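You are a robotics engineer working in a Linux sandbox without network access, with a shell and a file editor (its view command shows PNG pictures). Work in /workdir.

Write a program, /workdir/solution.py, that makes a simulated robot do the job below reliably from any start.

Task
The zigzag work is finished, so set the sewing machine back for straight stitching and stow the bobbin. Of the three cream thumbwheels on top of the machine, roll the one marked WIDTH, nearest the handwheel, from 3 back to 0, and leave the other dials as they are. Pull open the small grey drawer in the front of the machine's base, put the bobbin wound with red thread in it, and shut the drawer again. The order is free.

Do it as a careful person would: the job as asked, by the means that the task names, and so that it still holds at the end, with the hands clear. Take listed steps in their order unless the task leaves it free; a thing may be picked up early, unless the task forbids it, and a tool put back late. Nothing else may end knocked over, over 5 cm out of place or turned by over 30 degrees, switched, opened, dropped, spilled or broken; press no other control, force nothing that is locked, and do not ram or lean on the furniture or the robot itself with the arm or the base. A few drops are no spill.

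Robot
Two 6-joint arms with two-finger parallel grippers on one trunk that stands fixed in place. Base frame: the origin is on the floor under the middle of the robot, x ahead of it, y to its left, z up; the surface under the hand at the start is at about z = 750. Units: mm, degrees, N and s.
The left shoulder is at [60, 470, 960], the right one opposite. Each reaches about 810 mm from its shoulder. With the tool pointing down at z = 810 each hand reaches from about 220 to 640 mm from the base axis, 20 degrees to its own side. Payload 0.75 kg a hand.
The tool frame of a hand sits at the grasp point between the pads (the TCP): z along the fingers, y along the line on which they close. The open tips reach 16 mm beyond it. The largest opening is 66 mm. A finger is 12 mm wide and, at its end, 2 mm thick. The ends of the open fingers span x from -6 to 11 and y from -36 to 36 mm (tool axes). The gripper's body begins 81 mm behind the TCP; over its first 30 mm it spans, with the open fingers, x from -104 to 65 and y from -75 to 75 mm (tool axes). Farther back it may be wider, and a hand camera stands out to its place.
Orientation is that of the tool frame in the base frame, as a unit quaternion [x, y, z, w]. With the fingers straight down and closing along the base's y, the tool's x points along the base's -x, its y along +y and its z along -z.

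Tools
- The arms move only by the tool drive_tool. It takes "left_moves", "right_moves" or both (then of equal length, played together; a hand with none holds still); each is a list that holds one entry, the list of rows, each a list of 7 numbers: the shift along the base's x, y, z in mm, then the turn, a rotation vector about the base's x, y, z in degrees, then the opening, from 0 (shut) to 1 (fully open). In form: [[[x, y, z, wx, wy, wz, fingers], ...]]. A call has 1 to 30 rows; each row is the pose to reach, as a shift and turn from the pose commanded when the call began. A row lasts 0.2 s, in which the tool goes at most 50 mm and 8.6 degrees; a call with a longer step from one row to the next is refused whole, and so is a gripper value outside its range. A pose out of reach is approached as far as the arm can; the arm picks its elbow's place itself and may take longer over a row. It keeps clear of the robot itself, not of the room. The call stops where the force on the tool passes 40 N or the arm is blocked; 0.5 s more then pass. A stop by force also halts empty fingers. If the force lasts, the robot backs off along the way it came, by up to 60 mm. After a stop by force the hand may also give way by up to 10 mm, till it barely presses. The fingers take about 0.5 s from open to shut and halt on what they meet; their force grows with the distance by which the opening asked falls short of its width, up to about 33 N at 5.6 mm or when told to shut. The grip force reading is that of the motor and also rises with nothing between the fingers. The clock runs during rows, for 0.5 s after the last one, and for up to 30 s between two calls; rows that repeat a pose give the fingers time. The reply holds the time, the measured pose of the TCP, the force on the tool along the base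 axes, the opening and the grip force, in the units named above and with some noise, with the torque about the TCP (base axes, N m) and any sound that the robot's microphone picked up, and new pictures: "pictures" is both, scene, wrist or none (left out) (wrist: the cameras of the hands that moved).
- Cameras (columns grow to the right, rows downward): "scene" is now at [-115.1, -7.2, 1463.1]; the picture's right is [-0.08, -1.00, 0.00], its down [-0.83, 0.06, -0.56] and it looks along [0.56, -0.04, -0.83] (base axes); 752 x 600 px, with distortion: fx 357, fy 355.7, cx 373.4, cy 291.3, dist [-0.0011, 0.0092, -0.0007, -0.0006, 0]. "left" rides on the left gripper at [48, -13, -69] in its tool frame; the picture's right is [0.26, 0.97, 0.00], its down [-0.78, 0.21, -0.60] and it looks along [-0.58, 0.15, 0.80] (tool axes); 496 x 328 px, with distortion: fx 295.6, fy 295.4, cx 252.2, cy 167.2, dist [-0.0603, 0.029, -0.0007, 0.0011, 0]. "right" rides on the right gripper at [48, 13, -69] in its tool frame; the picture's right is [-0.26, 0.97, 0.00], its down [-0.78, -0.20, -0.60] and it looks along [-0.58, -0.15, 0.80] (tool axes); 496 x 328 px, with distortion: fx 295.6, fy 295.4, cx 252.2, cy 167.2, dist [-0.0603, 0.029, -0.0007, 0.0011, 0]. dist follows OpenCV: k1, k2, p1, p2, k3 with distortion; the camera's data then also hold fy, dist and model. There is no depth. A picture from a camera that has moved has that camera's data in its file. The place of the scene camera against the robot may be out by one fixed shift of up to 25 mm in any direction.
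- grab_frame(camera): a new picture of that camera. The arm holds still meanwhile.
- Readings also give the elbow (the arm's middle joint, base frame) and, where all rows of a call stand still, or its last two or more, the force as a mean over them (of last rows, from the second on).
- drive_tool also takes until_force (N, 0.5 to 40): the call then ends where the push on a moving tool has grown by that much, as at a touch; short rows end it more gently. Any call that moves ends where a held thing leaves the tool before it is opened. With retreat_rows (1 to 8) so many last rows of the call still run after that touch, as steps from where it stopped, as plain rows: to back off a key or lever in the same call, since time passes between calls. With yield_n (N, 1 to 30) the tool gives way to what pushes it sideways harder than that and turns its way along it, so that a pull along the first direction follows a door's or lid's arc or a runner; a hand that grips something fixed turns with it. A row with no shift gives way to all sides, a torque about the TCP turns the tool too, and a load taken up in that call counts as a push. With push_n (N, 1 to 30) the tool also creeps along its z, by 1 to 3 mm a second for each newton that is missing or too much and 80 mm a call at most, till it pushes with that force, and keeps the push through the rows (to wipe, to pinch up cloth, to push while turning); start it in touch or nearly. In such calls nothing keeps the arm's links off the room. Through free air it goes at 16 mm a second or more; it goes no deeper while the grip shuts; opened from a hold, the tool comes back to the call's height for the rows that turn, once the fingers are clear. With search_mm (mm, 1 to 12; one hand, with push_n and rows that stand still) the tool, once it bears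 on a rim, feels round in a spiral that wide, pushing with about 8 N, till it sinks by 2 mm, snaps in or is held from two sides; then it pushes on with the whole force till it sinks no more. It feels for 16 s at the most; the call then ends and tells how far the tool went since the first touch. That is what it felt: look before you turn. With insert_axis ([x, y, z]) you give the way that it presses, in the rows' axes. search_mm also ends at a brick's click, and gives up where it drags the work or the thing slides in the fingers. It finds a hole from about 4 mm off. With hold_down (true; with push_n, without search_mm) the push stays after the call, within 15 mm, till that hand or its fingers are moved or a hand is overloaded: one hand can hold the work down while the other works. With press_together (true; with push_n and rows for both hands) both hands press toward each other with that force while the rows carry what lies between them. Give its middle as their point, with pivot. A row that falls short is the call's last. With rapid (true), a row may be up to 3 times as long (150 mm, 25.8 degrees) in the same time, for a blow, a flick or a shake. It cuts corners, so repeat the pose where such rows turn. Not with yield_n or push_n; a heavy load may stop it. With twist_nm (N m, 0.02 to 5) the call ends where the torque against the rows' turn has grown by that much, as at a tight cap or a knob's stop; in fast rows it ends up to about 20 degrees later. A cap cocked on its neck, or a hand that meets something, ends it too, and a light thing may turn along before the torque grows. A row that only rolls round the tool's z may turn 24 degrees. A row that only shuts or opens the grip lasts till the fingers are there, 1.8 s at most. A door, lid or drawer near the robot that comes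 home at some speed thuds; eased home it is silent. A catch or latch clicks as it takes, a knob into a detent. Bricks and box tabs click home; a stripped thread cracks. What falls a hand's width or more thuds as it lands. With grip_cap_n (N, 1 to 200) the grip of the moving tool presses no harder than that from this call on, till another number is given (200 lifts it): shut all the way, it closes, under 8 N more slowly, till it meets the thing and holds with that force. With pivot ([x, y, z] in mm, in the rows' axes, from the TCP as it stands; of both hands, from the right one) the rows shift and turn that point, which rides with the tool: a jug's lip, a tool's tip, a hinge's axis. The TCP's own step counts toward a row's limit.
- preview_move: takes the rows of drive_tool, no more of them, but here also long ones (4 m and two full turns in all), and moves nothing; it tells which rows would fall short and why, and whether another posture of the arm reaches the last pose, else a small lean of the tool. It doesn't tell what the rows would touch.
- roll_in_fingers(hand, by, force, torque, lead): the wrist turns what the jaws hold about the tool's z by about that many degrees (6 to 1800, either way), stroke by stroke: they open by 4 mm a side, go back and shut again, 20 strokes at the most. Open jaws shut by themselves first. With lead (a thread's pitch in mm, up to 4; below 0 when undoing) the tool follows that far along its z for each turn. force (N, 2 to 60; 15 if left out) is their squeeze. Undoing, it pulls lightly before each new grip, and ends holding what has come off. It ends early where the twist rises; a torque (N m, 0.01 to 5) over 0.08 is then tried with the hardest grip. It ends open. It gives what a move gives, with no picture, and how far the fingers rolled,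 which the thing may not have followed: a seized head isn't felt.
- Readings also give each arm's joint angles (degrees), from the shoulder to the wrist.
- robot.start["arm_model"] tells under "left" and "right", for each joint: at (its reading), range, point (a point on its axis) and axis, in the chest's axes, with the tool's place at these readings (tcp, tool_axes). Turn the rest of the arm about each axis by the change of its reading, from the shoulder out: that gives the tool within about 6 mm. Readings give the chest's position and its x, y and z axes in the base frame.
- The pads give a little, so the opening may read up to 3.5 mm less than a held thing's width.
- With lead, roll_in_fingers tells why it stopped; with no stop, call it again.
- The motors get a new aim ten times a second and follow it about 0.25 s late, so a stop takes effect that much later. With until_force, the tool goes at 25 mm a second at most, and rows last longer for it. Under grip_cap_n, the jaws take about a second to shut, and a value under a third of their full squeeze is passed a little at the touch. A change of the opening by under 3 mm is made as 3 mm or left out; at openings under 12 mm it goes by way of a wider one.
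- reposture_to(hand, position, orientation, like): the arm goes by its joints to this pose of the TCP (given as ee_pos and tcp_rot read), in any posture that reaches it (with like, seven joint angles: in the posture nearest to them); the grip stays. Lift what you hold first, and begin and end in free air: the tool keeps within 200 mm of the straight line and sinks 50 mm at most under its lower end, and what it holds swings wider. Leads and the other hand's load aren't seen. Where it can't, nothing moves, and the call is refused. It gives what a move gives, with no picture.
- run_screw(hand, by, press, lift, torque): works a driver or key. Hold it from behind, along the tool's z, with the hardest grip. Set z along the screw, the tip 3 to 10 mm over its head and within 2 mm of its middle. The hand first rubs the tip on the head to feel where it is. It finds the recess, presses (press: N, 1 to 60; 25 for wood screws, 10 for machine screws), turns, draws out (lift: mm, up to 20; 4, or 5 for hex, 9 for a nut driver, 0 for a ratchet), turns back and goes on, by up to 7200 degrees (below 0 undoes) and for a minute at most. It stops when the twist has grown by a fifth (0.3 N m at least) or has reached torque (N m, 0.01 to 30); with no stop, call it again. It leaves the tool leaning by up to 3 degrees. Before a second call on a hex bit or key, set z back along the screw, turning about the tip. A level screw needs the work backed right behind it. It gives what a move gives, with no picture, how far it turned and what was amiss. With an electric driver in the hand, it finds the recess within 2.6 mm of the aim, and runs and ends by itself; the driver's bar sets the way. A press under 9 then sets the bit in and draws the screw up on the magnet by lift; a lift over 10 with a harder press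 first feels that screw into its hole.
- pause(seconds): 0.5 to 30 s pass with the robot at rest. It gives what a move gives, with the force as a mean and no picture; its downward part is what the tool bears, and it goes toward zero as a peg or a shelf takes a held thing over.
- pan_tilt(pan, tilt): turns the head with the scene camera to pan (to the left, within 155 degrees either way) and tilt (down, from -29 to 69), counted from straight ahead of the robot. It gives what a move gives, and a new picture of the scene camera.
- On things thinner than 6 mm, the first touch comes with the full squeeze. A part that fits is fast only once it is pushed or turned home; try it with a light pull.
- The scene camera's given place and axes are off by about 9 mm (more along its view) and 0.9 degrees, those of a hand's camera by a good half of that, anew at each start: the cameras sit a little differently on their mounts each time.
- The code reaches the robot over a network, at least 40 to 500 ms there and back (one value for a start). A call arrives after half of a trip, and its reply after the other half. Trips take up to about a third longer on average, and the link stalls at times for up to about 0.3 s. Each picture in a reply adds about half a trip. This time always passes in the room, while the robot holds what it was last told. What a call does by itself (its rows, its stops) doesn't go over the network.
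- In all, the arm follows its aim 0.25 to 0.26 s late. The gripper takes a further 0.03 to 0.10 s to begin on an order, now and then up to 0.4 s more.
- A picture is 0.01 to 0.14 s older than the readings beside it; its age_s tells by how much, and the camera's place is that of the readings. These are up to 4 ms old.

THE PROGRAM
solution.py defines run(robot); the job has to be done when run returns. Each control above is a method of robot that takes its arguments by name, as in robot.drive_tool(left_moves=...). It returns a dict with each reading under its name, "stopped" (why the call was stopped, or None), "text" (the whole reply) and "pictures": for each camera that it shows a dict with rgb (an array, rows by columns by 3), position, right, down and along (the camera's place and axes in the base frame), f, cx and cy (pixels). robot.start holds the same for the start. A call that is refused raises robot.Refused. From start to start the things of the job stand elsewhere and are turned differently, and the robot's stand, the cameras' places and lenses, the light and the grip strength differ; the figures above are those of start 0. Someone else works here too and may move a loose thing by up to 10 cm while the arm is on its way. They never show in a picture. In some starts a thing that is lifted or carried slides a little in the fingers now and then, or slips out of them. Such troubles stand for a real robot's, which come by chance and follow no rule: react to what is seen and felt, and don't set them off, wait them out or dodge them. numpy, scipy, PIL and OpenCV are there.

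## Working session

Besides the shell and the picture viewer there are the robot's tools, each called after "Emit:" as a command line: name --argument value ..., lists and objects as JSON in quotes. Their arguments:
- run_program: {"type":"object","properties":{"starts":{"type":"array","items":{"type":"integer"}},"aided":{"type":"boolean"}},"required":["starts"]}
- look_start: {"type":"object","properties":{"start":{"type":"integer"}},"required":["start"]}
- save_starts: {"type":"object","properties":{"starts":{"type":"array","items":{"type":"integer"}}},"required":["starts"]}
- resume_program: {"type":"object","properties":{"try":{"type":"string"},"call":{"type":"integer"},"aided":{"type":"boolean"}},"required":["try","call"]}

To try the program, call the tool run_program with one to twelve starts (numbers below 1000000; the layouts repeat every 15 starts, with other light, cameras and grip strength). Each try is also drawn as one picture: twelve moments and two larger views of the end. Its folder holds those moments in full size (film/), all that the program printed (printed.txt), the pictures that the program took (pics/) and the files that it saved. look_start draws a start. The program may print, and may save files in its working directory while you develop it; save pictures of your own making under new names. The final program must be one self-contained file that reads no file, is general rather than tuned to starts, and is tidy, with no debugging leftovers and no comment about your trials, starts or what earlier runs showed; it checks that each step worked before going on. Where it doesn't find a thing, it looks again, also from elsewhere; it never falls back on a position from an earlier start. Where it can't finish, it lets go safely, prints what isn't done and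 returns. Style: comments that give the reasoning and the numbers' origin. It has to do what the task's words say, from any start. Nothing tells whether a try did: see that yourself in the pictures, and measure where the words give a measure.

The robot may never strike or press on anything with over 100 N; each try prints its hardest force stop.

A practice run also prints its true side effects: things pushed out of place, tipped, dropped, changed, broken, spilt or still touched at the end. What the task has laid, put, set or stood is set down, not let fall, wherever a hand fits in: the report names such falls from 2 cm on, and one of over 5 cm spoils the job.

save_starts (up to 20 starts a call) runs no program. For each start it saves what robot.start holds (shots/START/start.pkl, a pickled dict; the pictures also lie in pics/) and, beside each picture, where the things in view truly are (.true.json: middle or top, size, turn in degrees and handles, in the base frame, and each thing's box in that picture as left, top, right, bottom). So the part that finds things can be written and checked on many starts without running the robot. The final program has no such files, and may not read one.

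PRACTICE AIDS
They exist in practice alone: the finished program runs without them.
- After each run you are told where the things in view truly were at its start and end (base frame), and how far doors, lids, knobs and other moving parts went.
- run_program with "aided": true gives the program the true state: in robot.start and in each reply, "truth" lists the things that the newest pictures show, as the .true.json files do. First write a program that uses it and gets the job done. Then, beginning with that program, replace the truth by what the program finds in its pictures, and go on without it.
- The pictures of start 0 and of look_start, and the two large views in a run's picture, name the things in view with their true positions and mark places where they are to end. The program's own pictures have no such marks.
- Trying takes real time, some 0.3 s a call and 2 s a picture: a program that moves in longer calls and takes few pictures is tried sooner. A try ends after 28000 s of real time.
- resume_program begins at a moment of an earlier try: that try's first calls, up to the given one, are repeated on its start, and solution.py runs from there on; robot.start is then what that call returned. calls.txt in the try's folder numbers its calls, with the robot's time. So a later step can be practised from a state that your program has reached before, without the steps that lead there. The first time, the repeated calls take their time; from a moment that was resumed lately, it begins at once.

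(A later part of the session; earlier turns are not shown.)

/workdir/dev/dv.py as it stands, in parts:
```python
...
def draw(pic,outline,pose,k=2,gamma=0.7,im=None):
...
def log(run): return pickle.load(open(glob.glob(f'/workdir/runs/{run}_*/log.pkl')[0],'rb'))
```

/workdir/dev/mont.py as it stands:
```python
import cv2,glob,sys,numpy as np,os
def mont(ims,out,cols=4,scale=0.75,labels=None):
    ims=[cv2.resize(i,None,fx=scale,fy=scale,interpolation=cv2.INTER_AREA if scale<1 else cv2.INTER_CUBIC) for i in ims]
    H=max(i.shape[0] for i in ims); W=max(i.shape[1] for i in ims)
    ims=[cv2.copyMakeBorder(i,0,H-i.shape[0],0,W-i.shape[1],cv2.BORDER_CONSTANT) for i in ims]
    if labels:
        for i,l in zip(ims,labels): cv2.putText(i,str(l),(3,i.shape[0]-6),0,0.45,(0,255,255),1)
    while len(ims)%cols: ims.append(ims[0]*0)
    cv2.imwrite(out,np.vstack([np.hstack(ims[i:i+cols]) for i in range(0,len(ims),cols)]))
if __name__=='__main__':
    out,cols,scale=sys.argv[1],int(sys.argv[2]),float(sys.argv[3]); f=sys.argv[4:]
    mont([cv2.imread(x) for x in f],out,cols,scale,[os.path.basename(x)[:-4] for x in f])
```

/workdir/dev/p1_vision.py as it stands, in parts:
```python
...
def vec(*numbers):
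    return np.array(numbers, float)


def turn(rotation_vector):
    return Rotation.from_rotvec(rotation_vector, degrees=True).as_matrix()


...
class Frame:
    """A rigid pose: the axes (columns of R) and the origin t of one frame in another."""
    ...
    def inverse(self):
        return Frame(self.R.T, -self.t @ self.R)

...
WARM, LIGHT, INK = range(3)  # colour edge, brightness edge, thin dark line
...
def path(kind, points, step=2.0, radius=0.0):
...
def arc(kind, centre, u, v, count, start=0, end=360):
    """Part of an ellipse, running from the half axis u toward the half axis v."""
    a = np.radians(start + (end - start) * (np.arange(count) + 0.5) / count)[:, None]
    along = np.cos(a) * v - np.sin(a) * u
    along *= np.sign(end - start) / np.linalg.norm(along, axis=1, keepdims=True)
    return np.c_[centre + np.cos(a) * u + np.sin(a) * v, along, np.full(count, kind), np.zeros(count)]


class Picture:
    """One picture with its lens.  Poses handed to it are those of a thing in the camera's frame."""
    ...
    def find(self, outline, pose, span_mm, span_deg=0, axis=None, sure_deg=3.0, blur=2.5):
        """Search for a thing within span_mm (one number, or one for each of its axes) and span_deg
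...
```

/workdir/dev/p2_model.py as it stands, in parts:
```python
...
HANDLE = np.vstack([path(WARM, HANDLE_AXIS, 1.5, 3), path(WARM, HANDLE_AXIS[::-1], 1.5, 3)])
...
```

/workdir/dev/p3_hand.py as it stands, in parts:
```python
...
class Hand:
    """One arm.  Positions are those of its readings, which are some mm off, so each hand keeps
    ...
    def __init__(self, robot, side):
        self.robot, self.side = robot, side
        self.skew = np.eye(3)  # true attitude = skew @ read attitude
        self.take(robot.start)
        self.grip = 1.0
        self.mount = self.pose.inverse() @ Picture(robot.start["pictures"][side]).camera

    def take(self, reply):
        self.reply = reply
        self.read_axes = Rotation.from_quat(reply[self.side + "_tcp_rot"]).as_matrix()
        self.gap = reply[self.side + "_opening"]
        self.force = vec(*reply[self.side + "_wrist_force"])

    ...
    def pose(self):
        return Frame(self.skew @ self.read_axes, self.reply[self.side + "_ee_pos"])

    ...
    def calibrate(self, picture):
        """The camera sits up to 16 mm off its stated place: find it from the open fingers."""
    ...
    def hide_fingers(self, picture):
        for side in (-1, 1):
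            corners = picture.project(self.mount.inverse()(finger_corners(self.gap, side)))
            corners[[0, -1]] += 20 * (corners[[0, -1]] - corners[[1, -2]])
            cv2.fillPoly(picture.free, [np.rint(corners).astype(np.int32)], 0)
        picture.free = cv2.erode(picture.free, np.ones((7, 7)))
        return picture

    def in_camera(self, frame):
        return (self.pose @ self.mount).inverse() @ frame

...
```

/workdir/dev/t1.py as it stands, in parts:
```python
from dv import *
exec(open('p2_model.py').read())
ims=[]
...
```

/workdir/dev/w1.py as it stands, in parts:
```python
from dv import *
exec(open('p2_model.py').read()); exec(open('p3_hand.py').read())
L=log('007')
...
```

Emit:
run_program --starts '[0]' --aided true

```text
start 0: the program ran to its end; ended at 146 s after 100 calls; force stops 1, the hardest at 40 N; side effects: none; picture: runs/008_start0/film.png
truly, at the start (base frame, mm): stitch width dial middle [409.0, -93.0, 1020.0], turned to 43.8 degrees (shut 0.0, open 88.0); accessory drawer middle [416.0, 25.0, 778.0], slid to 0.0 (shut 0.0, open 95.0); bobbin middle [399.0, 322.0, 756.0], turned 144.0 degrees; handwheel middle [454.0, -203.0, 987.0], turned to -0.0 degrees (shut 0.0, open 360.0); sewing pedal middle [399.0, -400.0, 787.0], turned to -0.0 degrees (shut 0.0, open 12.0); winder spindle middle [444.0, -112.0, 1054.0], turned to 0.0 degrees (shut 0.0, open 360.0); thread tension dial middle [408.0, 105.0, 1020.0], turned to 41.1 degrees (shut 0.0, open 110.0); foot control middle [400.0, -400.0, 763.0], turned -90.0 degrees; stitch length dial middle [381.0, -90.0, 984.0], turned to 100.0 degrees (shut 0.0, open 200.0); power switch middle [435.0, -196.0, 855.0], slid to -0.0 (shut 0.0, open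 9.0); stitch selector dial middle [381.0, -121.0, 904.0], turned to 60.0 degrees (shut 0.0, open 180.0); felt pen middle [239.0, 650.0, 756.0], turned -90.0 degrees
truly, at the end (base frame, mm): stitch width dial middle [409.0, -93.0, 1020.0], turned to 43.8 degrees (shut 0.0, open 88.0); accessory drawer middle [416.0, 25.0, 778.0], slid to 0.1 (shut 0.0, open 95.0); bobbin middle [399.0, 322.0, 756.0], turned 144.0 degrees; bobbin cover middle [390.0, 141.0, 822.0], slid to 0.0 (shut 0.0, open 32.0); reverse lever middle [382.0, -73.0, 910.0], slid to -0.0 (shut 0.0, open 20.0); sewing machine middle [450.0, 0.0, 902.0], turned -90.0 degrees; stitch selector dial middle [381.0, -121.0, 904.0], turned to 60.0 degrees (shut 0.0, open 180.0); stitch length dial middle [381.0, -90.0, 984.0], turned to 100.0 degrees (shut 0.0, open 200.0); needle position dial middle [408.0, 18.0, 1020.0], turned to 24.0 degrees (shut 0.0, open 48.0); thread tension dial middle [408.0, 105.0, 1020.0], turned to 41.1 degrees (shut 0.0, open 110.0); power switch middle [436.0, -196.0, 855.0], slid to -0.0 (shut 0.0, open 9.0); spool cap middle [478.0, -3.0, 1042.0], turned -165.0 degrees; spool pin middle [478.0, -23.0, 1042.0], turned to -0.0 degrees (shut 0.0, open 80.0); thread spool middle [478.0, -34.0, 1041.0], turned -180.0 degrees; carrying handle middle [491.0, 8.0, 1040.0], turned to -0.0 degrees (shut 0.0, open 90.0); winder spindle middle [444.0, -112.0, 1054.0], turned to -0.0 degrees (shut 0.0, open 360.0)
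truly, parts that move: stitch width dial turns from 0 (shut) to 88 (open) degrees: 43.8 at the start, 43.8 to 43.8 on the way, 43.8 at the end; accessory drawer slides from 0 (shut) to 95 (open) mm: 0 at the start, 0 to 84.5 on the way, 0.1 at the end; handwheel turns from 0 (shut) to 360 (open) degrees: -0 at the start, -0 to -0 on the way, -0 at the end; sewing pedal turns from 0 (shut) to 12 (open) degrees: -0 at the start, -0 to -0 on the way, -0 at the end; winder spindle turns from 0 (shut) to 360 (open) degrees: 0 at the start, 0 to 0 on the way, -0 at the end; thread tension dial turns from 0 (shut) to 110 (open) degrees: 41.1 at the start, 41.1 to 41.1 on the way, 41.1 at the end; stitch length dial turns from 0 (shut) to 200 (open) degrees: 100 at the start, 100 to 100 on the way, 100 at the end; power switch slides from 0 (shut) to 9 (open) mm: -0 at the start, -0 to -0 on the way, -0 at the end
0, 789.0]]  []
q 0.01 s 1.00 push tcp-H [48.4  0.9 -2.1] H [265.7  24.4 791.4] skew [-5.1 -1.5  3.8] F [-9.7 15.3  2.6] gap 46.4 33.1 NOW 36.3 [[312.0, 25.0, 789.0]]  []
q 0.02 s 0.67 push tcp-H [58.8  1.  -2.2] H [265.7  24.4 791.4] skew [-5.1 -1.5  3.8] F [-9.7 16.8  3.3] gap 46.4 32.8 NOW 26.1 [[322.0, 25.0, 789.0]]  []
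q 0.02 s 0.43 push tcp-H [66.4  1.1 -2.2] H [265.7  24.4 791.4] skew [-5.1 -1.5  3.8] F [-10.   14.9   2.8] gap 46.4 32.7 NOW 18.4 [[330.0, 25.0, 789.0]]  []
q 0.00 s 0.06 push tcp-H [76.9  1.3 -2.3] H [265.7  24.4 791.4] skew [-5.1 -1.5  3.8] F [-10.9  16.7   3.9] gap 46.4 32.9 NOW 7.9 [[340.0, 25.0, 789.0]]  []
q 0.00 s 0.00 push tcp-H [84.8  1.1 -2.5] H [265.7  24.4 791.4] skew [-5.1 -1.5  3.8] F [-13.7  19.7   5.1] gap 46.4 32.8 NOW -0.0 [[348.0, 25.0, 789.0]]  []
q 0.00 s 0.00 push tcp-H [85.   0.9 -2.7] H [265.7  24.4 791.4] skew [-5.1 -1.5  3.8] F [-23.1  26.7  10.7] gap 46.4 32.3 NOW -0.0 [[348.0, 25.0, 789.0]]  []
q 0.00 s 0.00 push tcp-H [84.9  1.2 -2.6] H [265.7  24.4 791.4] skew [-5.1 -1.5  3.8] F [-0.1  0.8 -0.6] gap 46.4 32.4 NOW -0.0 [[348.0, 25.0, 789.0]]  []
q 0.00 s 0.00 push tcp-H [84.9  1.1 -2.6] H [265.7  24.4 791.4] skew [-5.1 -1.5  3.8] F [-16.9  21.5   1. ] gap 46.4 32.0 NOW -0.0 [[348.0, 25.0, 789.0]]  []
t: 138.3
left_ee_pos: [350.6, 25.5, 788.8]
left_tcp_rot: [0.993, -0.032, 0.102, -0.052]
left_wrist_force: [-16.9, 21.5, 1.0]
left_mean force: [-17.0, 22.91, 1.81]
left_torque: [-0.17, -0.3, -0.01]
left_opening: 46.4
left_finger_force: 32.0
left_joint angles: [61.7, 47.0, 0.0, 70.4, -14.9, 62.6, -115.1]
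left_elbow: [182.9, 241.2, 1121.1]
right_ee_pos: [300.2, -470.5, 1158.1]
right_tcp_rot: [-0.002, 1.0, -0.002, -0.005]
right_wrist_force: [0.0, -0.3, -1.1]
right_mean force: [-0.13, -0.23, -0.07]
right_torque: [0.0, 0.03, -0.02]
right_opening: 65.9
right_finger_force: 0.1
right_joint angles: [0.0, -19.2, 0.0, 90.7, -0.2, 109.1, -0.2]
right_elbow: [18.2, -470.0, 1263.0]
left joints allow a turn about the tool's z of: [60.0, -290.0]
chest position: [-0.2, 0.0, 959.9]
chest axes: [[1.0, 0.0, 0.0001], [0.0, 1.0, -0.0001], [-0.0001, 0.0001, 1.0]]
head pan, tilt: [-4.5, 56.0]
stops so far: 1, the hardest at 40 N
q 0.00 s 0.00 relax tcp-H [84.8  1.3 -2.9] H [265.7  24.4 791.4] skew [-5.1 -1.5  3.8] F [  9.9 -17.    1. ] gap 46.4 32.1 NOW 0.0 [[348.0, 25.0, 789.0]]  []
q 0.01 s 1.00 away tcp-H [59.   0.7 26.7] H [265.7  24.4 791.4] skew [-5.1 -1.5  3.8] F [  9.6 -18.8  -5. ] gap 65.9 0.1 NOW 0.1 [[348.0, 25.0, 789.0]]  []
```

```bash
cd /workdir/dev && cut -c1-190 ../runs/008*/printed.txt | head -95; python3 mont.py ../v/a.png 5 0.6 $(ls ../runs/008*/pics/*_left.png | head -35)
```

```text
M [458.9  23.  750. ]
   calibrate left 1.0 [ 48.2 -15.6 -68.8]
   reach l 0 [ 0.8 -0.3 -3.8] [ 0.4 -0.  -0.4] [0.1 0.6 5.3] 
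   reach l 0 [ 1.3 -6.2  7.7] [-1.  -1.2 -0.4] [-3.4 15.4  2.1] 
q 1.00 s 1.00 far tcp-H [-67.3  28.4 102.2] H [353.3  24.7 789.6] skew [-1.4 -0.1  1.5] F [-2.1 11.9  2.6] gap 65.9 0.0 NOW 0.0 [[348.0, 25.0, 789.0]]  []
   reach l 0 [3.1 0.2 0.7] [-0.4  0.5  0.3] [-7.9 14.9  3. ] 
q 1.00 s 1.00 mid tcp-H [-41.2   0.1  48.1] H [351.5  24.1 790.8] skew [-2.1 -0.2  1.7] F [-6.2 14.3  3.1] gap 65.9 0.1 NOW 0.0 [[348.0, 25.0, 789.0]]  []
   reach l 0 [-1.5  1.7 -0. ] [ 0.2 -0.2  0.1] [-9.4 18.   1. ] 
q 1.00 s 1.00 near tcp-H [-11.7  -2.2  26.9] H [349.7  24.5 789. ] skew [-2.1 -0.2  2.6] F [-8.5 17.2  0.9] gap 65.9 0.1 NOW 0.0 [[348.0, 25.0, 789.0]]  []
   reach l 0 [ 0.1 -1.3  0. ] [-0.2 -0.4 -0.5] [-8.2 14.1  4.5] 
q 1.01 s 0.95 nearer tcp-H [-4.4  0.9  4.9] H [349.3  24.5 789.3] skew [-2.3 -0.4  2.8] F [-7.6 14.4  3.4] gap 65.9 0.0 NOW 0.0 [[348.0, 25.0, 789.0]]  []
   reach l 0 [ 1.4 -0.6  0.6] [-0.  -0.   0.1] [-9.2 16.3  4.5] 
   reach l 1 [-1.   1.5  0.3] [0.2 0.1 0.1] [-8.9 14.   2.4] 
   reach l 2 [-0.9  1.   0.2] [0.1 0.1 0.1] [-6.2 10.9  2. ] 
q 0.94 s 0.95 at tcp-H [ 1.7 -1.3 -0.4] H [349.1  24.9 789.5] skew [-2.5 -0.4  2.9] F [-4.7  9.1  2.1] gap 65.9 0.1 NOW 0.0 [[348.0, 25.0, 789.0]]  []
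q 0.97 s 0.68 shut tcp-H [ 2.1  0.3 -0.8] H [349.1  24.9 789.5] skew [-2.5 -0.4  2.9] F [-6.4 10.6  3.8] gap 46.8 33.4 NOW -0.0 [[348.0, 25.0, 789.0]]  []
q 0.97 s 0.68 pull tcp-H [-0.3  0.3 -0.7] H [349.1  24.9 789.5] skew [-2.5 -0.4  2.9] F [ 11.  -16.3   3.7] gap 46.8 33.2 NOW 2.3 [[346.0, 25.0, 789.0]]  []
q 0.26 s 0.86 pull tcp-H [-9.6  0.2 -0.7] H [349.1  24.9 789.5] skew [-2.5 -0.4  2.9] F [  9.9 -15.2   4.1] gap 46.8 33.1 NOW 11.7 [[337.0, 25.0, 789.0]]  []
q 0.04 s 1.00 pull tcp-H [-19.3   0.4  -0.9] H [349.1  24.9 789.5] skew [-2.5 -0.4  2.9] F [  9.4 -15.8   2.5] gap 46.8 33.1 NOW 21.3 [[327.0, 25.0, 789.0]]  []
q 0.01 s 0.93 pull tcp-H [-28.7   0.1  -0.7] H [349.1  24.9 789.5] skew [-2.5 -0.4  2.9] F [  9.3 -15.2   3.6] gap 46.8 32.4 NOW 30.7 [[317.0, 25.0, 789.0]]  []
q 0.00 s 0.69 pull tcp-H [-37.7   0.3  -0.7] H [349.1  24.9 789.5] skew [-2.5 -0.4  2.9] F [ 10.3 -15.3   1.9] gap 46.8 32.2 NOW 40.0 [[308.0, 25.0, 789.0]]  []
q 0.00 s 0.18 pull tcp-H [-46.7   0.3  -0.9] H [349.1  24.9 789.5] skew [-2.5 -0.4  2.9] F [  8.4 -15.7   3.5] gap 46.8 33.0 NOW 49.1 [[299.0, 25.0, 789.0]]  []
q 0.00 s 0.00 pull tcp-H [-55.6   0.2  -0.7] H [349.1  24.9 789.5] skew [-2.5 -0.4  2.9] F [  8.7 -14.9   3.4] gap 46.8 32.0 NOW 57.8 [[290.0, 25.0, 789.0]]  []
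q 0.00 s 0.00 pull tcp-H [-63.8   0.   -0.8] H [349.1  24.9 789.5] skew [-2.5 -0.4  2.9] F [  8.  -13.2   3.8] gap 46.8 32.3 NOW 66.0 [[282.0, 25.0, 789.0]]  []
q 0.00 s 0.00 pull tcp-H [-72.8   0.1  -0.8] H [349.1  24.9 789.5] skew [-2.5 -0.4  2.9] F [  7.2 -13.4   3.3] gap 46.8 32.7 NOW 75.1 [[273.0, 25.0, 789.0]]  []
q 0.00 s 0.00 pull tcp-H [-82.    0.2  -0.6] H [349.1  24.9 789.5] skew [-2.5 -0.4  2.9] F [  8.  -14.4   1.9] gap 46.8 32.5 NOW 84.3 [[264.0, 25.0, 789.0]]  []
q 0.93 s 0.91 open tcp-H [-3.   0.  -3.3] H [265.5  24.6 791. ] skew [-4.2 -1.   3.5] F [ 3.5 -8.5  0.3] gap 65.9 0.0 NOW 84.5 [[264.0, 25.0, 789.0]]  []
q 1.00 s 1.00 up tcp-H [-4.8  4.3 32.3] H [265.5  24.6 791. ] skew [-4.2 -1.   3.5] F [ 0.   2.5 -8.4] gap 65.9 0.1 NOW 84.5 [[264.0, 25.0, 789.0]]  []
   reach l 0 [-0.4  6.  -3.3] [ 0.3 -0.2  1. ] [  5.4 -17.   -4.7] 
   reach l 1 [-0.2 -0.7 -0.9] [ 0.   0.4 -0.1] [  5.4 -18.9  -5. ] 
q 0.94 s 1.00 view tcp-H [ 0.1  0.9 70.8] H [265.5  24.6 791. ] skew [-4.2 -1.   3.5] F [  4.5 -17.2  -3.8] gap 65.9 0.0 NOW 84.5 [[264.0, 25.0, 789.0]]  []
   reach l 0 [  1.3   1.8 -13. ] [ 1.3  0.3 -0.2] [-7.3 17.6 -2.1] 
   reach l 1 [-0.6 -0.9 -1.4] [-0.1  0.2  0. ] [-3.2  7.6  3. ] 
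q 0.89 s 1.00 view tcp-H [40.6  0.8 71.4] H [265.5  24.6 791. ] skew [-4.2 -1.   3.5] F [-3.6  7.9  3.4] gap 65.9 0.1 NOW 84.5 [[264.0, 25.0, 789.0]]  []
   reach l 0 [ 1.3 -1.9  1.4] [-0.3 -0.  -0.3] [-9.2 16.9  0.8] 
q 0.35 s 1.00 view tcp-H [44.1  1.4 18.5] H [265.5  24.6 791. ] skew [-4.2 -1.   3.5] F [-8.9 17.   0.8] gap 65.9 0.0 NOW 84.5 [[264.0, 25.0, 789.0]]  []
   reach l 0 [-2.1  0.9 12.7] [-1.2 -1.  -0.4] [  7.5 -16.5  -3.1] 
   reach l 1 [-0.8  1.  -0.7] [ 0.4 -0.1  0.3] [  6.5 -15.7  -3.2] 
q 0.92 s 0.94 view tcp-H [30.7 39.2 90.7] H [265.5  24.6 791. ] skew [-4.2 -1.   3.5] F [  6.5 -13.8  -2.4] gap 65.9 0.0 NOW 84.5 [[264.0, 25.0, 789.0]]  []
   reach l 0 [-0.1 -2.  -9.1] [-0.2  1.5  0.4] [-4.8 22.4 -1. ] 
   reach l 1 [ 1.9  1.3 -0.9] [ 0.2  0.1 -0.2] [-5.5 21.9 -0.9] 
q 1.00 s 0.58 view tcp-H [ 18.2 -41.5  91. ] H [265.5  24.6 791. ] skew [-4.2 -1.   3.5] F [-4.8 20.8  0. ] gap 65.9 0.0 NOW 84.5 [[264.0, 25.0, 789.0]]  []
   reach l 0 [-2.6 -0.3 13.3] [-1.5 -0.5 -0.6] [  5.6 -19.8  -2.6] 
   reach l 1 [ 0.6  0.3 -1. ] [ 0.1 -0.1  0.3] [  4.4 -19.1  -0.2] 
q 1.00 s 1.00 view tcp-H [ -0.8   0.  131.1] H [265.5  24.6 791. ] skew [-4.2 -1.   3.5] F [  4.2 -19.3  -1.4] gap 65.9 0.0 NOW 84.5 [[264.0, 25.0, 789.0]]  []
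   reach l 0 [  1.1   2.4 -18.4] [ 1.8  0.9 -0.1] [ 0.3 -2.7  5.6] 
   reach l 1 [ 0.9 -2.9  4.4] [-0.7 -0.2 -0.1] [-5.9 17.8  0.1] 
q 1.00 s 1.00 view tcp-H [-15.8   2.5  35.7] H [265.5  24.6 791. ] skew [-4.2 -1.   3.5] F [-4.4 16.1  1. ] gap 65.9 0.0 NOW 84.5 [[264.0, 25.0, 789.0]]  []
q 1.00 s 1.00 again tcp-H [-16.3   4.2  35.5] H [266.2  22.7 791.4] skew [-5.  -1.2  3.3] F [-4.6 14.7  0.6] gap 65.9 0.0 NOW 84.5 [[264.0, 25.0, 789.0]]  []
   reach l 0 [ 1.5 -1.9 -0.1] [-0.2 -0.4 -0.1] [-6.2 15.7  4.2] 
   reach l 1 [-0.9 -0.1 -0.5] [-0.1  0.1 -0. ] [-5.6 16.6  2.8] 
q 0.94 s 1.00 nearer tcp-H [-3.3 -1.7  6.1] H [265.5  24.1 790.9] skew [-5.  -1.4  3.4] F [-4.9 14.3  3.1] gap 65.9 0.0 NOW 84.5 [[264.0, 25.0, 789.0]]  []
   reach l 0 [-0.1  2.2 -1.1] [0.4 0.2 0.4] [-1.   0.8  3.7] 
   reach l 1 [-0.8  1.8 -0.7] [0.4 0.1 0.2] [ 0.2 -3.2  3.4] 
   reach l 2 [-0.3  0.3  0.6] [ 0.1 -0.2 -0.1] [0.3 1.5 2.1] 
q 0.89 s 0.93 at tcp-H [ 0.7 -0.4 -1.3] H [265.7  24.4 791.4] skew [-5.1 -1.5  3.8] F [-1.   0.7  1.9] gap 65.9 0.0 NOW 84.5 [[264.0, 25.0, 789.0]]  []
q 0.95 s 0.62 shut tcp-H [ 0.7  0.9 -1.6] H [265.7  24.4 791.4] skew [-5.1 -1.5  3.8] F [ 0.3 -1.   5. ] gap 46.4 33.3 NOW 84.4 [[264.0, 25.0, 789.0]]  []
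q 0.97 s 0.63 push tcp-H [ 4.1  0.9 -1.8] H [265.7  24.4 791.4] skew [-5.1 -1.5  3.8] F [-7.7 12.5  3. ] gap 46.4 32.8 NOW 81.0 [[267.0, 25.0, 789.0]]  []
q 0.02 s 0.84 push tcp-H [13.3  0.9 -2. ] H [265.7  24.4 791.4] skew [-5.1 -1.5  3.8] F [-7.9 12.4  3.6] gap 46.4 32.7 NOW 71.8 [[276.0, 25.0, 789.0]]  []
q 0.00 s 0.88 push tcp-H [19.6  0.9 -2. ] H [265.7  24.4 791.4] skew [-5.1 -1.5  3.8] F [-9.1 12.1  3.7] gap 46.4 33.2 NOW 65.4 [[283.0, 25.0, 789.0]]  []
q 0.00 s 1.00 push tcp-H [29.9  0.9 -2.3] H [265.7  24.4 791.4] skew [-5.1 -1.5  3.8] F [-9.  13.4  3.1] gap 46.4 32.7 NOW 55.3 [[293.0, 25.0, 789.0]]  []
q 0.02 s 1.00 push tcp-H [40.2  1.  -2.1] H [265.7  24.4 791.4] skew [-5.1 -1.5  3.8] F [-10.2  16.    3.2] gap 46.4 33.0 NOW 44.6 [[304.0, 25.0, 789.0]]  []
q 0.01 s 1.00 push tcp-H [48.4  0.9 -2.1] H [265.7  24.4 791.4] skew [-5.1 -1.5  3.8] F [-9.7 15.3  2.6] gap 46.4 33.1 NOW 36.3 [[312.0, 25.0, 789.0]]  []
q 0.02 s 0.67 push tcp-H [58.8  1.  -2.2] H [265.7  24.4 791.4] skew [-5.1 -1.5  3.8] F [-9.7 16.8  3.3] gap 46.4 32.8 NOW 26.1 [[322.0, 25.0, 789.0]]  []
q 0.02 s 0.43 push tcp-H [66.4  1.1 -2.2] H [265.7  24.4 791.4] skew [-5.1 -1.5  3.8] F [-10.   14.9   2.8] gap 46.4 32.7 NOW 18.4 [[330.0, 25.0, 789.0]]  []
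q 0.00 s 0.06 push tcp-H [76.9  1.3 -2.3] H [265.7  24.4 791.4] skew [-5.1 -1.5  3.8] F [-10.9  16.7   3.9] gap 46.4 32.9 NOW 7.9 [[340.0, 25.0, 789.0]]  []
q 0.00 s 0.00 push tcp-H [84.8  1.1 -2.5] H [265.7  24.4 791.4] skew [-5.1 -1.5  3.8] F [-13.7  19.7   5.1] gap 46.4 32.8 NOW -0.0 [[348.0, 25.0, 789.0]]  []
q 0.00 s 0.00 push tcp-H [85.   0.9 -2.7] H [265.7  24.4 791.4] skew [-5.1 -1.5  3.8] F [-23.1  26.7  10.7] gap 46.4 32.3 NOW -0.0 [[348.0, 25.0, 789.0]]  []
q 0.00 s 0.00 push tcp-H [84.9  1.2 -2.6] H [265.7  24.4 791.4] skew [-5.1 -1.5  3.8] F [-0.1  0.8 -0.6] gap 46.4 32.4 NOW -0.0 [[348.0, 25.0, 789.0]]  []
q 0.00 s 0.00 push tcp-H [84.9  1.1 -2.6] H [265.7  24.4 791.4] skew [-5.1 -1.5  3.8] F [-16.9  21.5   1. ] gap 46.4 32.0 NOW -0.0 [[348.0, 25.0, 789.0]]  []
t: 138.3
left_ee_pos: [350.6, 25.5, 788.8]
left_tcp_rot: [0.993, -0.032, 0.102, -0.052]
left_wrist_force: [-16.9, 21.5, 1.0]
left_mean force: [-17.0, 22.91, 1.81]
left_torque: [-0.17, -0.3, -0.01]
left_opening: 46.4
left_finger_force: 32.0
left_joint angles: [61.7, 47.0, 0.0, 70.4, -14.9, 62.6, -115.1]
left_elbow: [182.9, 241.2, 1121.1]
right_ee_pos: [300.2, -470.5, 1158.1]
right_tcp_rot: [-0.002, 1.0, -0.002, -0.005]
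right_wrist_force: [0.0, -0.3, -1.1]
right_mean force: [-0.13, -0.23, -0.07]
right_torque: [0.0, 0.03, -0.02]
right_opening: 65.9
right_finger_force: 0.1
right_joint angles: [0.0, -19.2, 0.0, 90.7, -0.2, 109.1, -0.2]
right_elbow: [18.2, -470.0, 1263.0]
left joints allow a turn about the tool's z of: [60.0, -290.0]
chest position: [-0.2, 0.0, 959.9]
chest axes: [[1.0, 0.0, 0.0001], [0.0, 1.0, -0.0001], [-0.0001, 0.0001, 1.0]]
head pan, tilt: [-4.5, 56.0]
stops so far: 1, the hardest at 40 N
q 0.00 s 0.00 relax tcp-H [84.8  1.3 -2.9] H [265.7  24.4 791.4] skew [-5.1 -1.5  3.8] F [  9.9 -17.    1. ] gap 46.4 32.1 NOW 0.0 [[348.0, 25.0, 789.0]]  []
```

View /workdir/v/a.png

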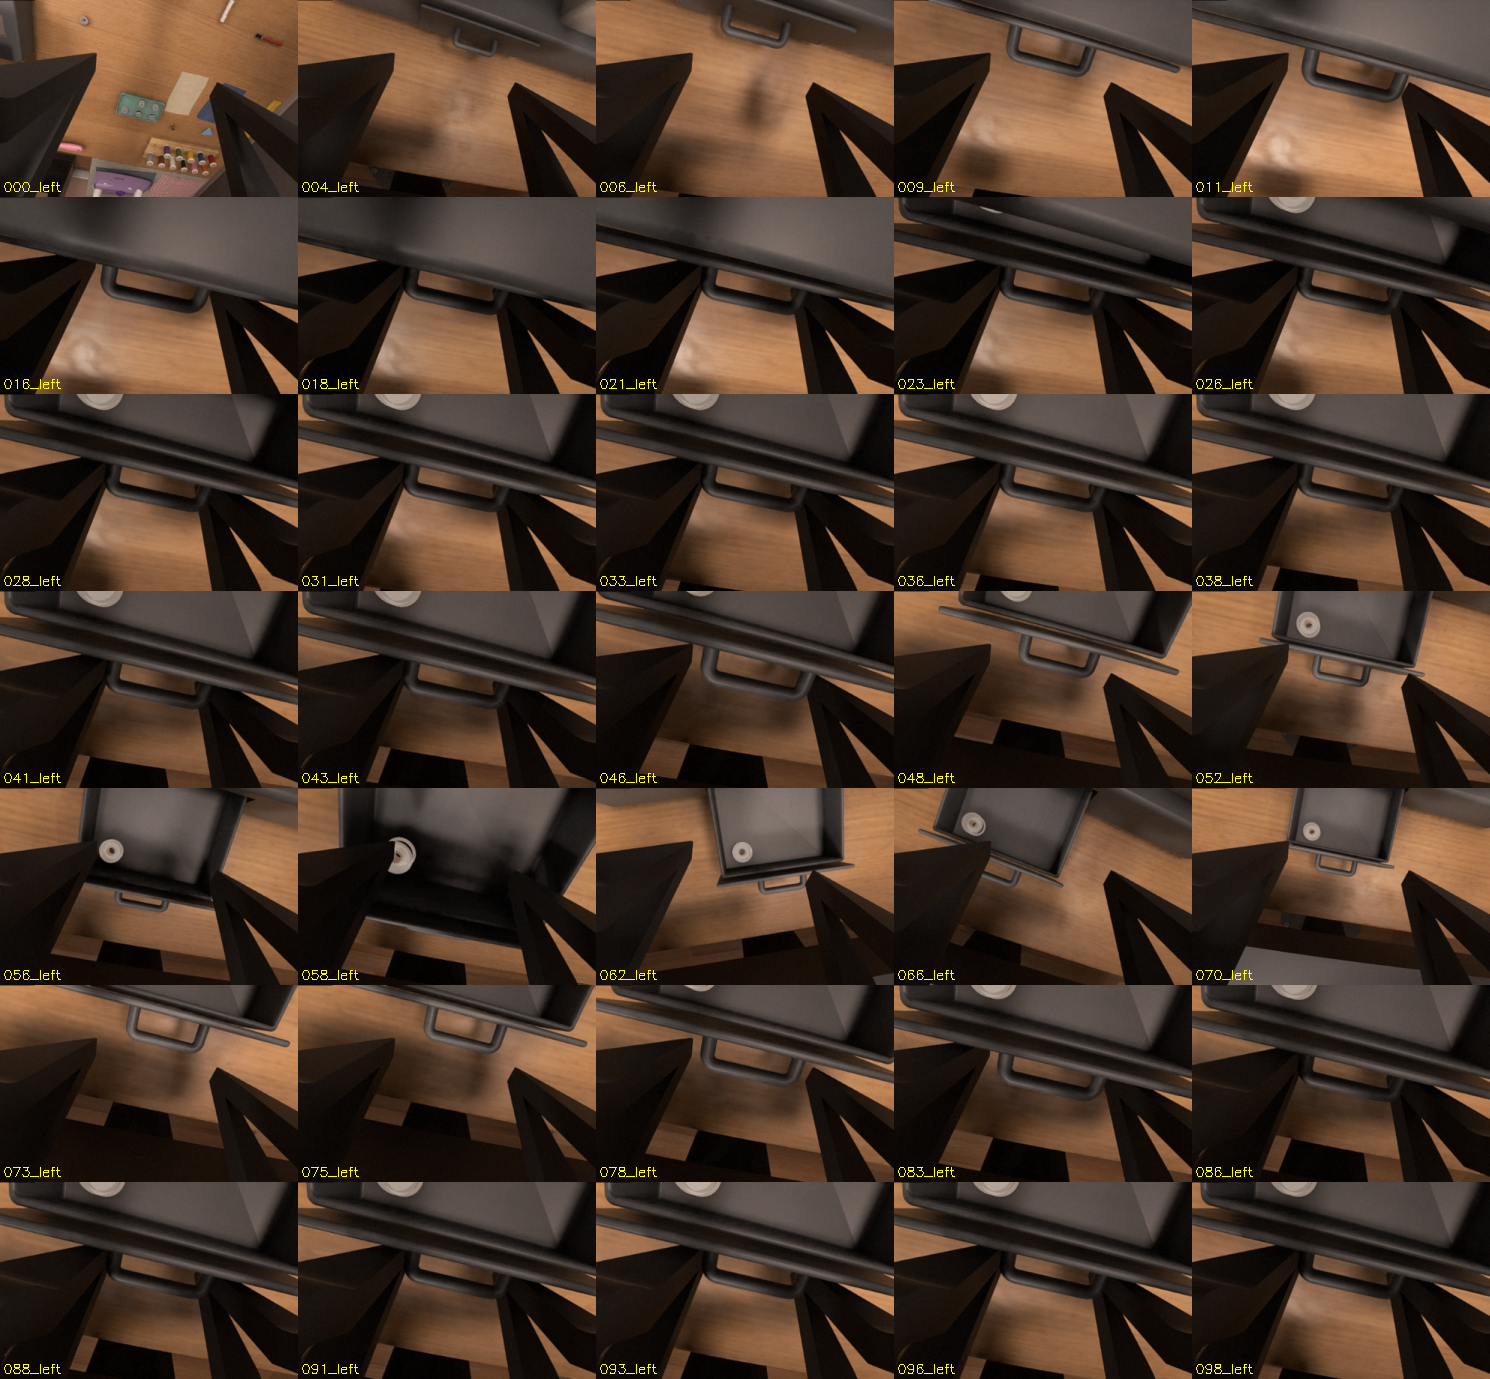

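```bash
cd /workdir/dev && python3 - <<'EOF'
from dv import *
import os
d=glob.glob('../runs/008*')[0]
ims=[(255*(cv2.imread(f'{d}/pics/{n:03d}_left.png')/255.)**0.6).astype(np.uint8) for n in (4,52,56,58,62,70)]
mont(ims,'../v/a.png',2,1.5,[4,52,56,58,62,70])
L=log('008')
names={}
for n,kw,r in L:
    for t in r.get('truth') or []: names[t['name']]=t
for k,t in names.items(): print({a:b for a,b in t.items() if a!='box'})
print(set(l for n,kw,r in L for l in r['text'].split('\n') if not any(l.startswith(p) for p in ('t:','left_','right_','chest','head','left joints','right joints','picture'))))
print([ (i,r['stopped']) for i,(n,kw,r) in enumerate(L) if r.get('stopped')])
EOF
```

```text
{'name': 'stitch width dial', 'centre': [409.0, -93.0, 1020.0], 'handles': [[409.0, -103.0, 1044.0]], 'moves': 'turns', 'axis': [1.0, 0.0, 0.0], 'pivot': [411.0, -93.0, 1019.0], 'now': 43.8, 'shut_open': [0.0, 88.0]}
{'name': 'accessory drawer', 'centre': [416.0, 25.0, 778.0], 'handles': [[348.0, 25.0, 789.0]], 'moves': 'slides', 'axis': [-1.0, 0.0, 0.0], 'now': 0.1, 'shut_open': [0.0, 95.0]}
{'name': 'bobbin', 'centre': [404.0, 141.0, 814.0], 'size': [20.0, 20.0, 12.0], 'yaw': -90.0, 'tilt': 0, 'foot_top_z': [808.0, 820.0]}
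{'name': 'handwheel', 'centre': [454.0, -203.0, 987.0], 'handles': [[454.0, -204.0, 987.0]], 'moves': 'turns', 'axis': [0.0, -1.0, 0.0], 'pivot': [454.0, -201.0, 987.0], 'now': -0.0, 'shut_open': [0.0, 360.0]}
{'name': 'sewing pedal', 'centre': [399.0, -400.0, 787.0], 'moves': 'turns', 'axis': [0.0, -1.0, 0.0], 'pivot': [456.0, -400.0, 771.0], 'now': -0.0, 'shut_open': [0.0, 12.0]}
{'name': 'winder spindle', 'centre': [444.0, -112.0, 1054.0], 'moves': 'turns', 'axis': [0.0, 0.0, 1.0], 'pivot': [444.0, -112.0, 1045.0], 'now': 0.0, 'shut_open': [0.0, 360.0]}
{'name': 'thread tension dial', 'centre': [408.0, 105.0, 1020.0], 'handles': [[408.0, 111.0, 1045.0]], 'moves': 'turns', 'axis': [1.0, 0.0, 0.0], 'pivot': [411.0, 105.0, 1019.0], 'now': 41.1, 'shut_open': [0.0, 110.0]}
{'name': 'foot control', 'centre': [400.0, -400.0, 763.0], 'size': [88.0, 130.0, 26.0], 'yaw': -90.0, 'tilt': 0, 'foot_top_z': [750.0, 776.0]}
{'name': 'stitch length dial', 'centre': [381.0, -90.0, 984.0], 'handles': [[380.0, -90.0, 984.0]], 'moves': 'turns', 'axis': [1.0, 0.0, 0.0], 'pivot': [388.0, -90.0, 984.0], 'now': 100.0, 'shut_open': [0.0, 200.0]}
{'name': 'power switch', 'centre': [436.0, -196.0, 855.0], 'moves': 'slides', 'axis': [0.0, 0.0, 1.0], 'now': -0.0, 'shut_open': [0.0, 9.0]}
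{'name': 'stitch selector dial', 'centre': [381.0, -121.0, 904.0], 'handles': [[380.0, -121.0, 904.0]], 'moves': 'turns', 'axis': [1.0, 0.0, 0.0], 'pivot': [388.0, -121.0, 904.0], 'now': 60.0, 'shut_open': [0.0, 180.0]}
{'name': 'felt pen', 'centre': [239.0, 650.0, 756.0], 'size': [11.0, 11.0, 122.0], 'yaw': -90.0, 'tilt': 90, 'foot_top_z': [749.0, 763.0]}
{'name': 'bobbin cover', 'centre': [390.0, 141.0, 822.0], 'handles': [[366.0, 141.0, 820.0]], 'moves': 'slides', 'axis': [-1.0, 0.0, 0.0], 'now': 0.0, 'shut_open': [0.0, 32.0]}
{'name': 'needle position dial', 'centre': [408.0, 18.0, 1020.0], 'handles': [[408.0, 18.0, 1046.0]], 'moves': 'turns', 'axis': [1.0, 0.0, 0.0], 'pivot': [411.0, 18.0, 1019.0], 'now': 24.0, 'shut_open': [0.0, 48.0]}
{'name': 'presser foot', 'centre': [450.0, 141.0, 855.0], 'moves': 'slides', 'axis': [0.0, 0.0, 1.0], 'now': 8.0, 'shut_open': [0.0, 9.0]}
{'name': 'spool cap', 'centre': [478.0, -3.0, 1042.0], 'size': [43.0, 43.0, 13.0], 'yaw': -165.0, 'tilt': 90, 'foot_top_z': [1020.0, 1063.0]}
{'name': 'carrying handle', 'centre': [491.0, 8.0, 1040.0], 'handles': [[509.0, 41.0, 1042.0]], 'moves': 'turns', 'axis': [0.0, -1.0, 0.0], 'pivot': [438.0, -1.0, 1039.0], 'now': -0.0, 'shut_open': [0.0, 90.0]}
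{'name': 'sewing machine', 'centre': [450.0, 0.0, 902.0], 'size': [394.0, 164.0, 305.0], 'yaw': -90.0, 'tilt': 0, 'foot_top_z': [750.0, 1055.0]}
{'name': 'spool pin', 'centre': [478.0, -23.0, 1042.0], 'handles': [[478.0, 23.0, 1042.0]], 'moves': 'turns', 'axis': [1.0, 0.0, 0.0], 'pivot': [478.0, -62.0, 1042.0], 'now': -0.0, 'shut_open': [0.0, 80.0]}
{'name': 'reverse lever', 'centre': [382.0, -73.0, 910.0], 'moves': 'slides', 'axis': [0.0, 0.0, -1.0], 'now': -0.0, 'shut_open': [0.0, 20.0]}
{'name': 'thread spool', 'centre': [478.0, -34.0, 1041.0], 'size': [26.0, 26.0, 48.0], 'yaw': -180.0, 'tilt': 90, 'foot_top_z': [1028.0, 1054.0]}
{'heard: thud', 'stops so far: 1, the hardest at 40 N', 'stopped in row 2 (left hand): the force on the tool passed its limit at 40 N (the readings are from after the stop); the commanded pose is now the measured one'}
[(92, 'stopped in row 2 (left hand): the force on the tool passed its limit at 40 N (the readings are from after the stop); the commanded pose is now the measured one')]
```

View /workdir/v/a.png

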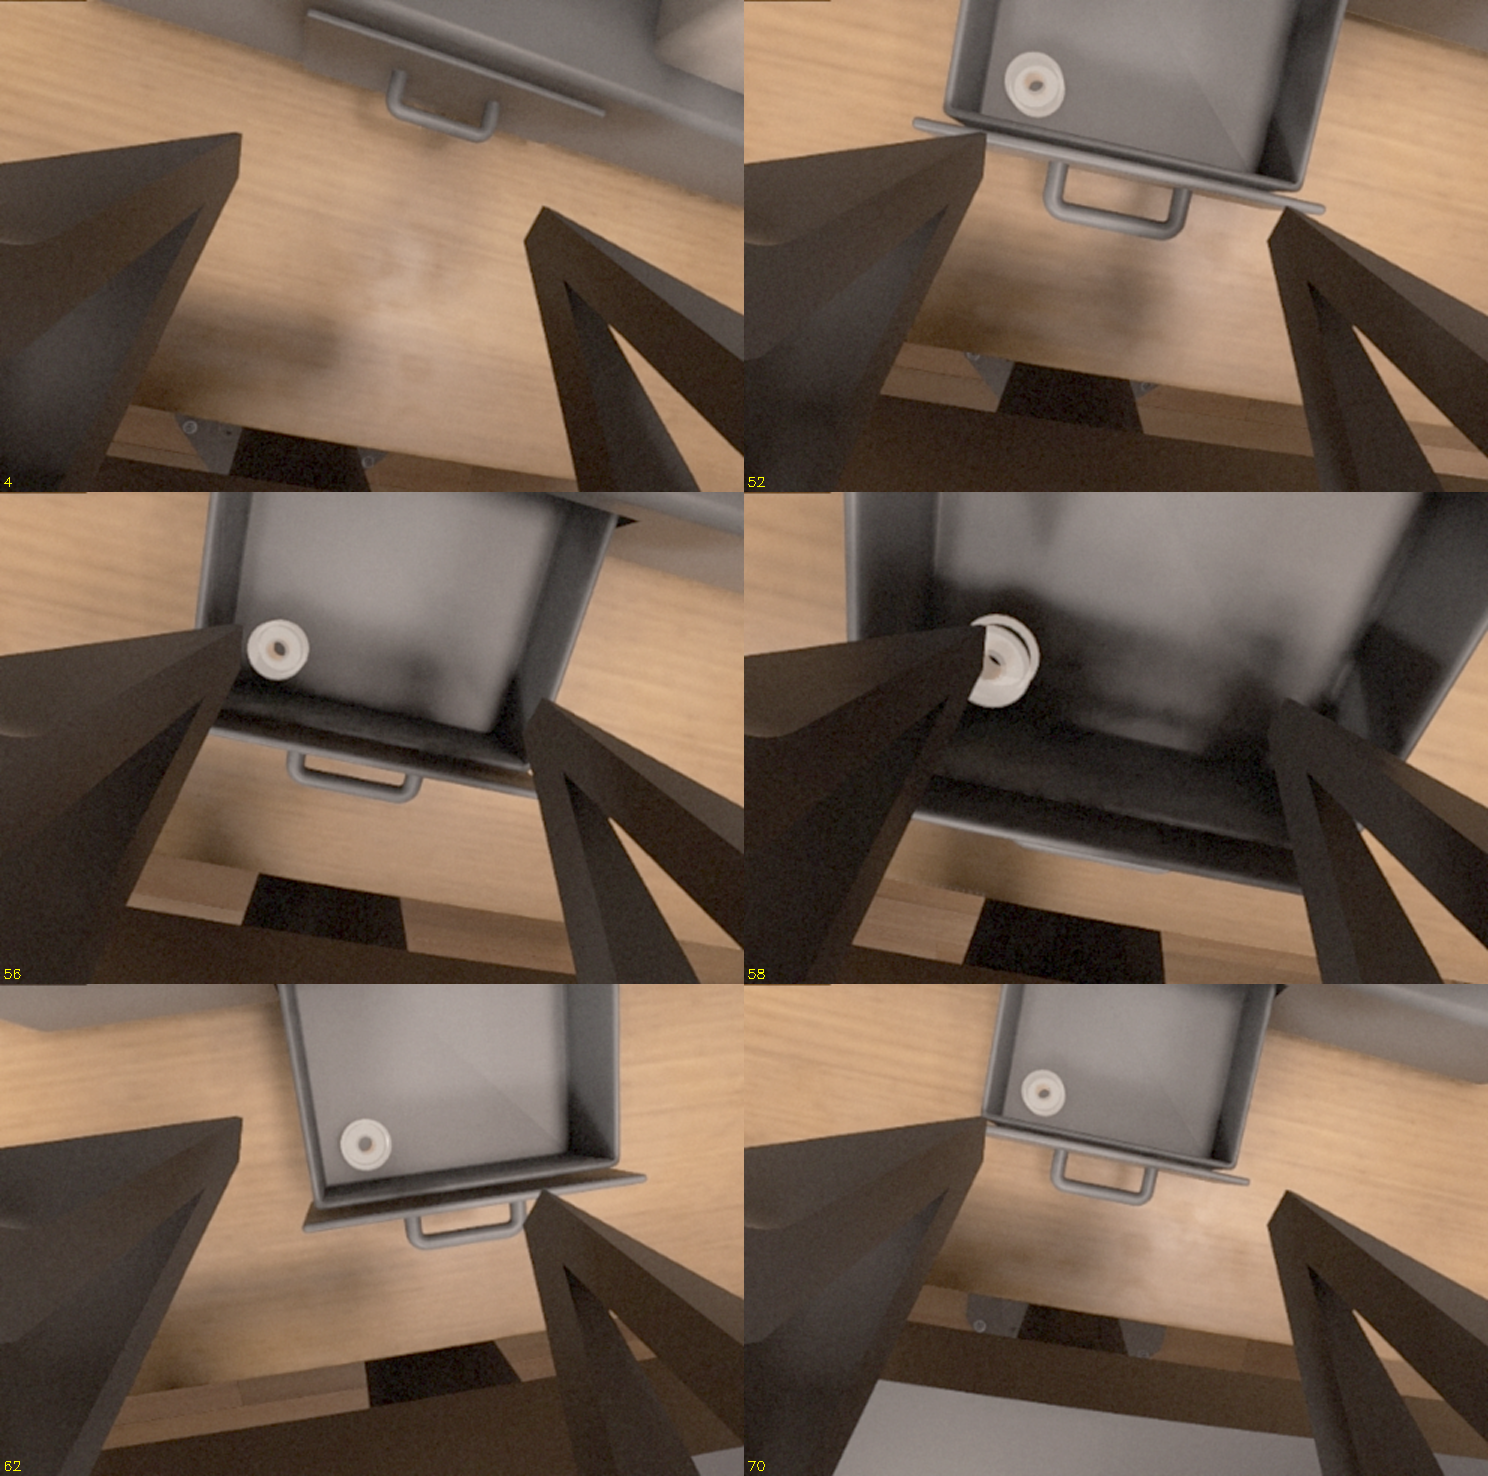

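```bash
cd /workdir/dev && cat > cd.py <<'EOF'
from dv import *
exec(open('p2_model.py').read()); exec(open('p3_hand.py').read())
L=log('008')
class R: start=L[0][2]
h=Hand(R,'left'); h.calibrate(Picture(L[0][2]['pictures']['left']))
views=[]; opens=[]
for i,(n,kw,r) in enumerate(L[1:]):
    if 'left' not in r.get('pictures',{}): continue
    h.take(r); T={t['name']:t for t in r['truth']}
    if h.gap<60: continue
    now=T['accessory drawer']['now']
    pic=h.hide_fingers(Picture(r['pictures']['left']))
    h.skew=turn([-2,-.3,2.5]) if now<10 else turn([-4.5,-1.2,3.4])
    H=Frame(np.eye(3),(350-now,24.5,790))
    seen,q,s=pic.find(HANDLE,h.in_camera(H),8,2,sure_deg=1.5)
    print(i,now,q,s,(h.mount@seen).inverse().t, H.inverse()(h.pose.t))
    if q<0.8: seen=h.in_camera(H)
    views.append([pic,seen]); opens.append(now)
def handle(p):
    w,c,r=p['w'],p['c'],p['r']
    ax=[(14,-w,0),(c,-w,0),(.3*c,-w+.3*c,0),(0,-w+c,0),(0,w-c,0),(.3*c,w-.3*c,0),(c,w,0),(14,w,0)]
    seg=lambda a,b,n: path(WARM,[a,b],np.linalg.norm(np.subtract(a,b))/n,r)
    ns=[6,2,2,20,2,2,6]
    return np.vstack([seg(a,b,n) for a,b,n in zip(ax,ax[1:],ns)]+[seg(b,a,n) for a,b,n in zip(ax,ax[1:],ns)])
def build(p):
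    seg=lambda k,a,b,n: path(k,[a,b],np.linalg.norm(np.subtract(a,b))/n)
    return np.vstack([handle(p),
      seg(WARM,(p['bx']+3,p['by'],p['bz']),(90,p['by'],p['bz']),16), seg(WARM,(90,-p['by'],p['bz']),(p['bx']+3,-p['by'],p['bz']),16),
      seg(LIGHT,(p['bx']+2.5,-45,p['bz']),(p['bx']+2.5,45,p['bz']),20)[::-1]*[1,1,1,-1,-1,-1,1,1],
      seg(LIGHT,(p['fx'],55,p['fz']),(p['fx'],-55,p['fz']),20)*[1,1,1,-1,-1,-1,1,1],
      arc(LIGHT,vec(p['sx'],p['sy'],p['sz']),p['sr']*X,p['sr']*Y,20),
      arc(LIGHT,vec(p['sx'],p['sy'],p['sz']),p['hr']*X,-p['hr']*Y,8),
      ])
P=dict(w=22.5,c=5,r=3,bx=24,by=55,bz=9,fx=20,fz=22,sx=42,sy=35,sz=-17,sr=10,hr=2.5)
ov=[v for v,o in zip(views,opens) if o>10]
pickle.dump((views,opens),open('cd.pkl','wb'))
mont([draw(v[0],build(P),v[1],1.5) for v in ov[1:10]],'../v/a.png',3,0.8)
EOF
python3 cd.py
```

```text
   calibrate left 1.0 [ 48.2 -15.6 -68.8]
2 0.0 1.0 1.0 [-68.4  29.7 101. ] [-64.   28.6 101.8]
4 0.0 1.0 1.0 [-41.1  -0.1  48.3] [-39.7  -0.3  48.9]
6 0.0 1.0 1.0 [-11.7  -2.3  26.9] [-12.   -2.2  25.9]
8 0.0 1.021505376344086 0.9489795918367347 [-4.5  0.9  4.8] [-5.1  0.9  4.2]
12 0.0 0.9354838709677419 0.9489795918367347 [ 1.7 -1.3 -0.3] [ 0.8 -0.9 -0.9]Traceback (most recent call last):
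  File "/workdir/dev/cd.py", line 11, in <module>
    now=T['accessory drawer']['now']
        ~~~~~~~~~~~~~~~~~~~~~^^^^^^^
KeyError: 'now'
```

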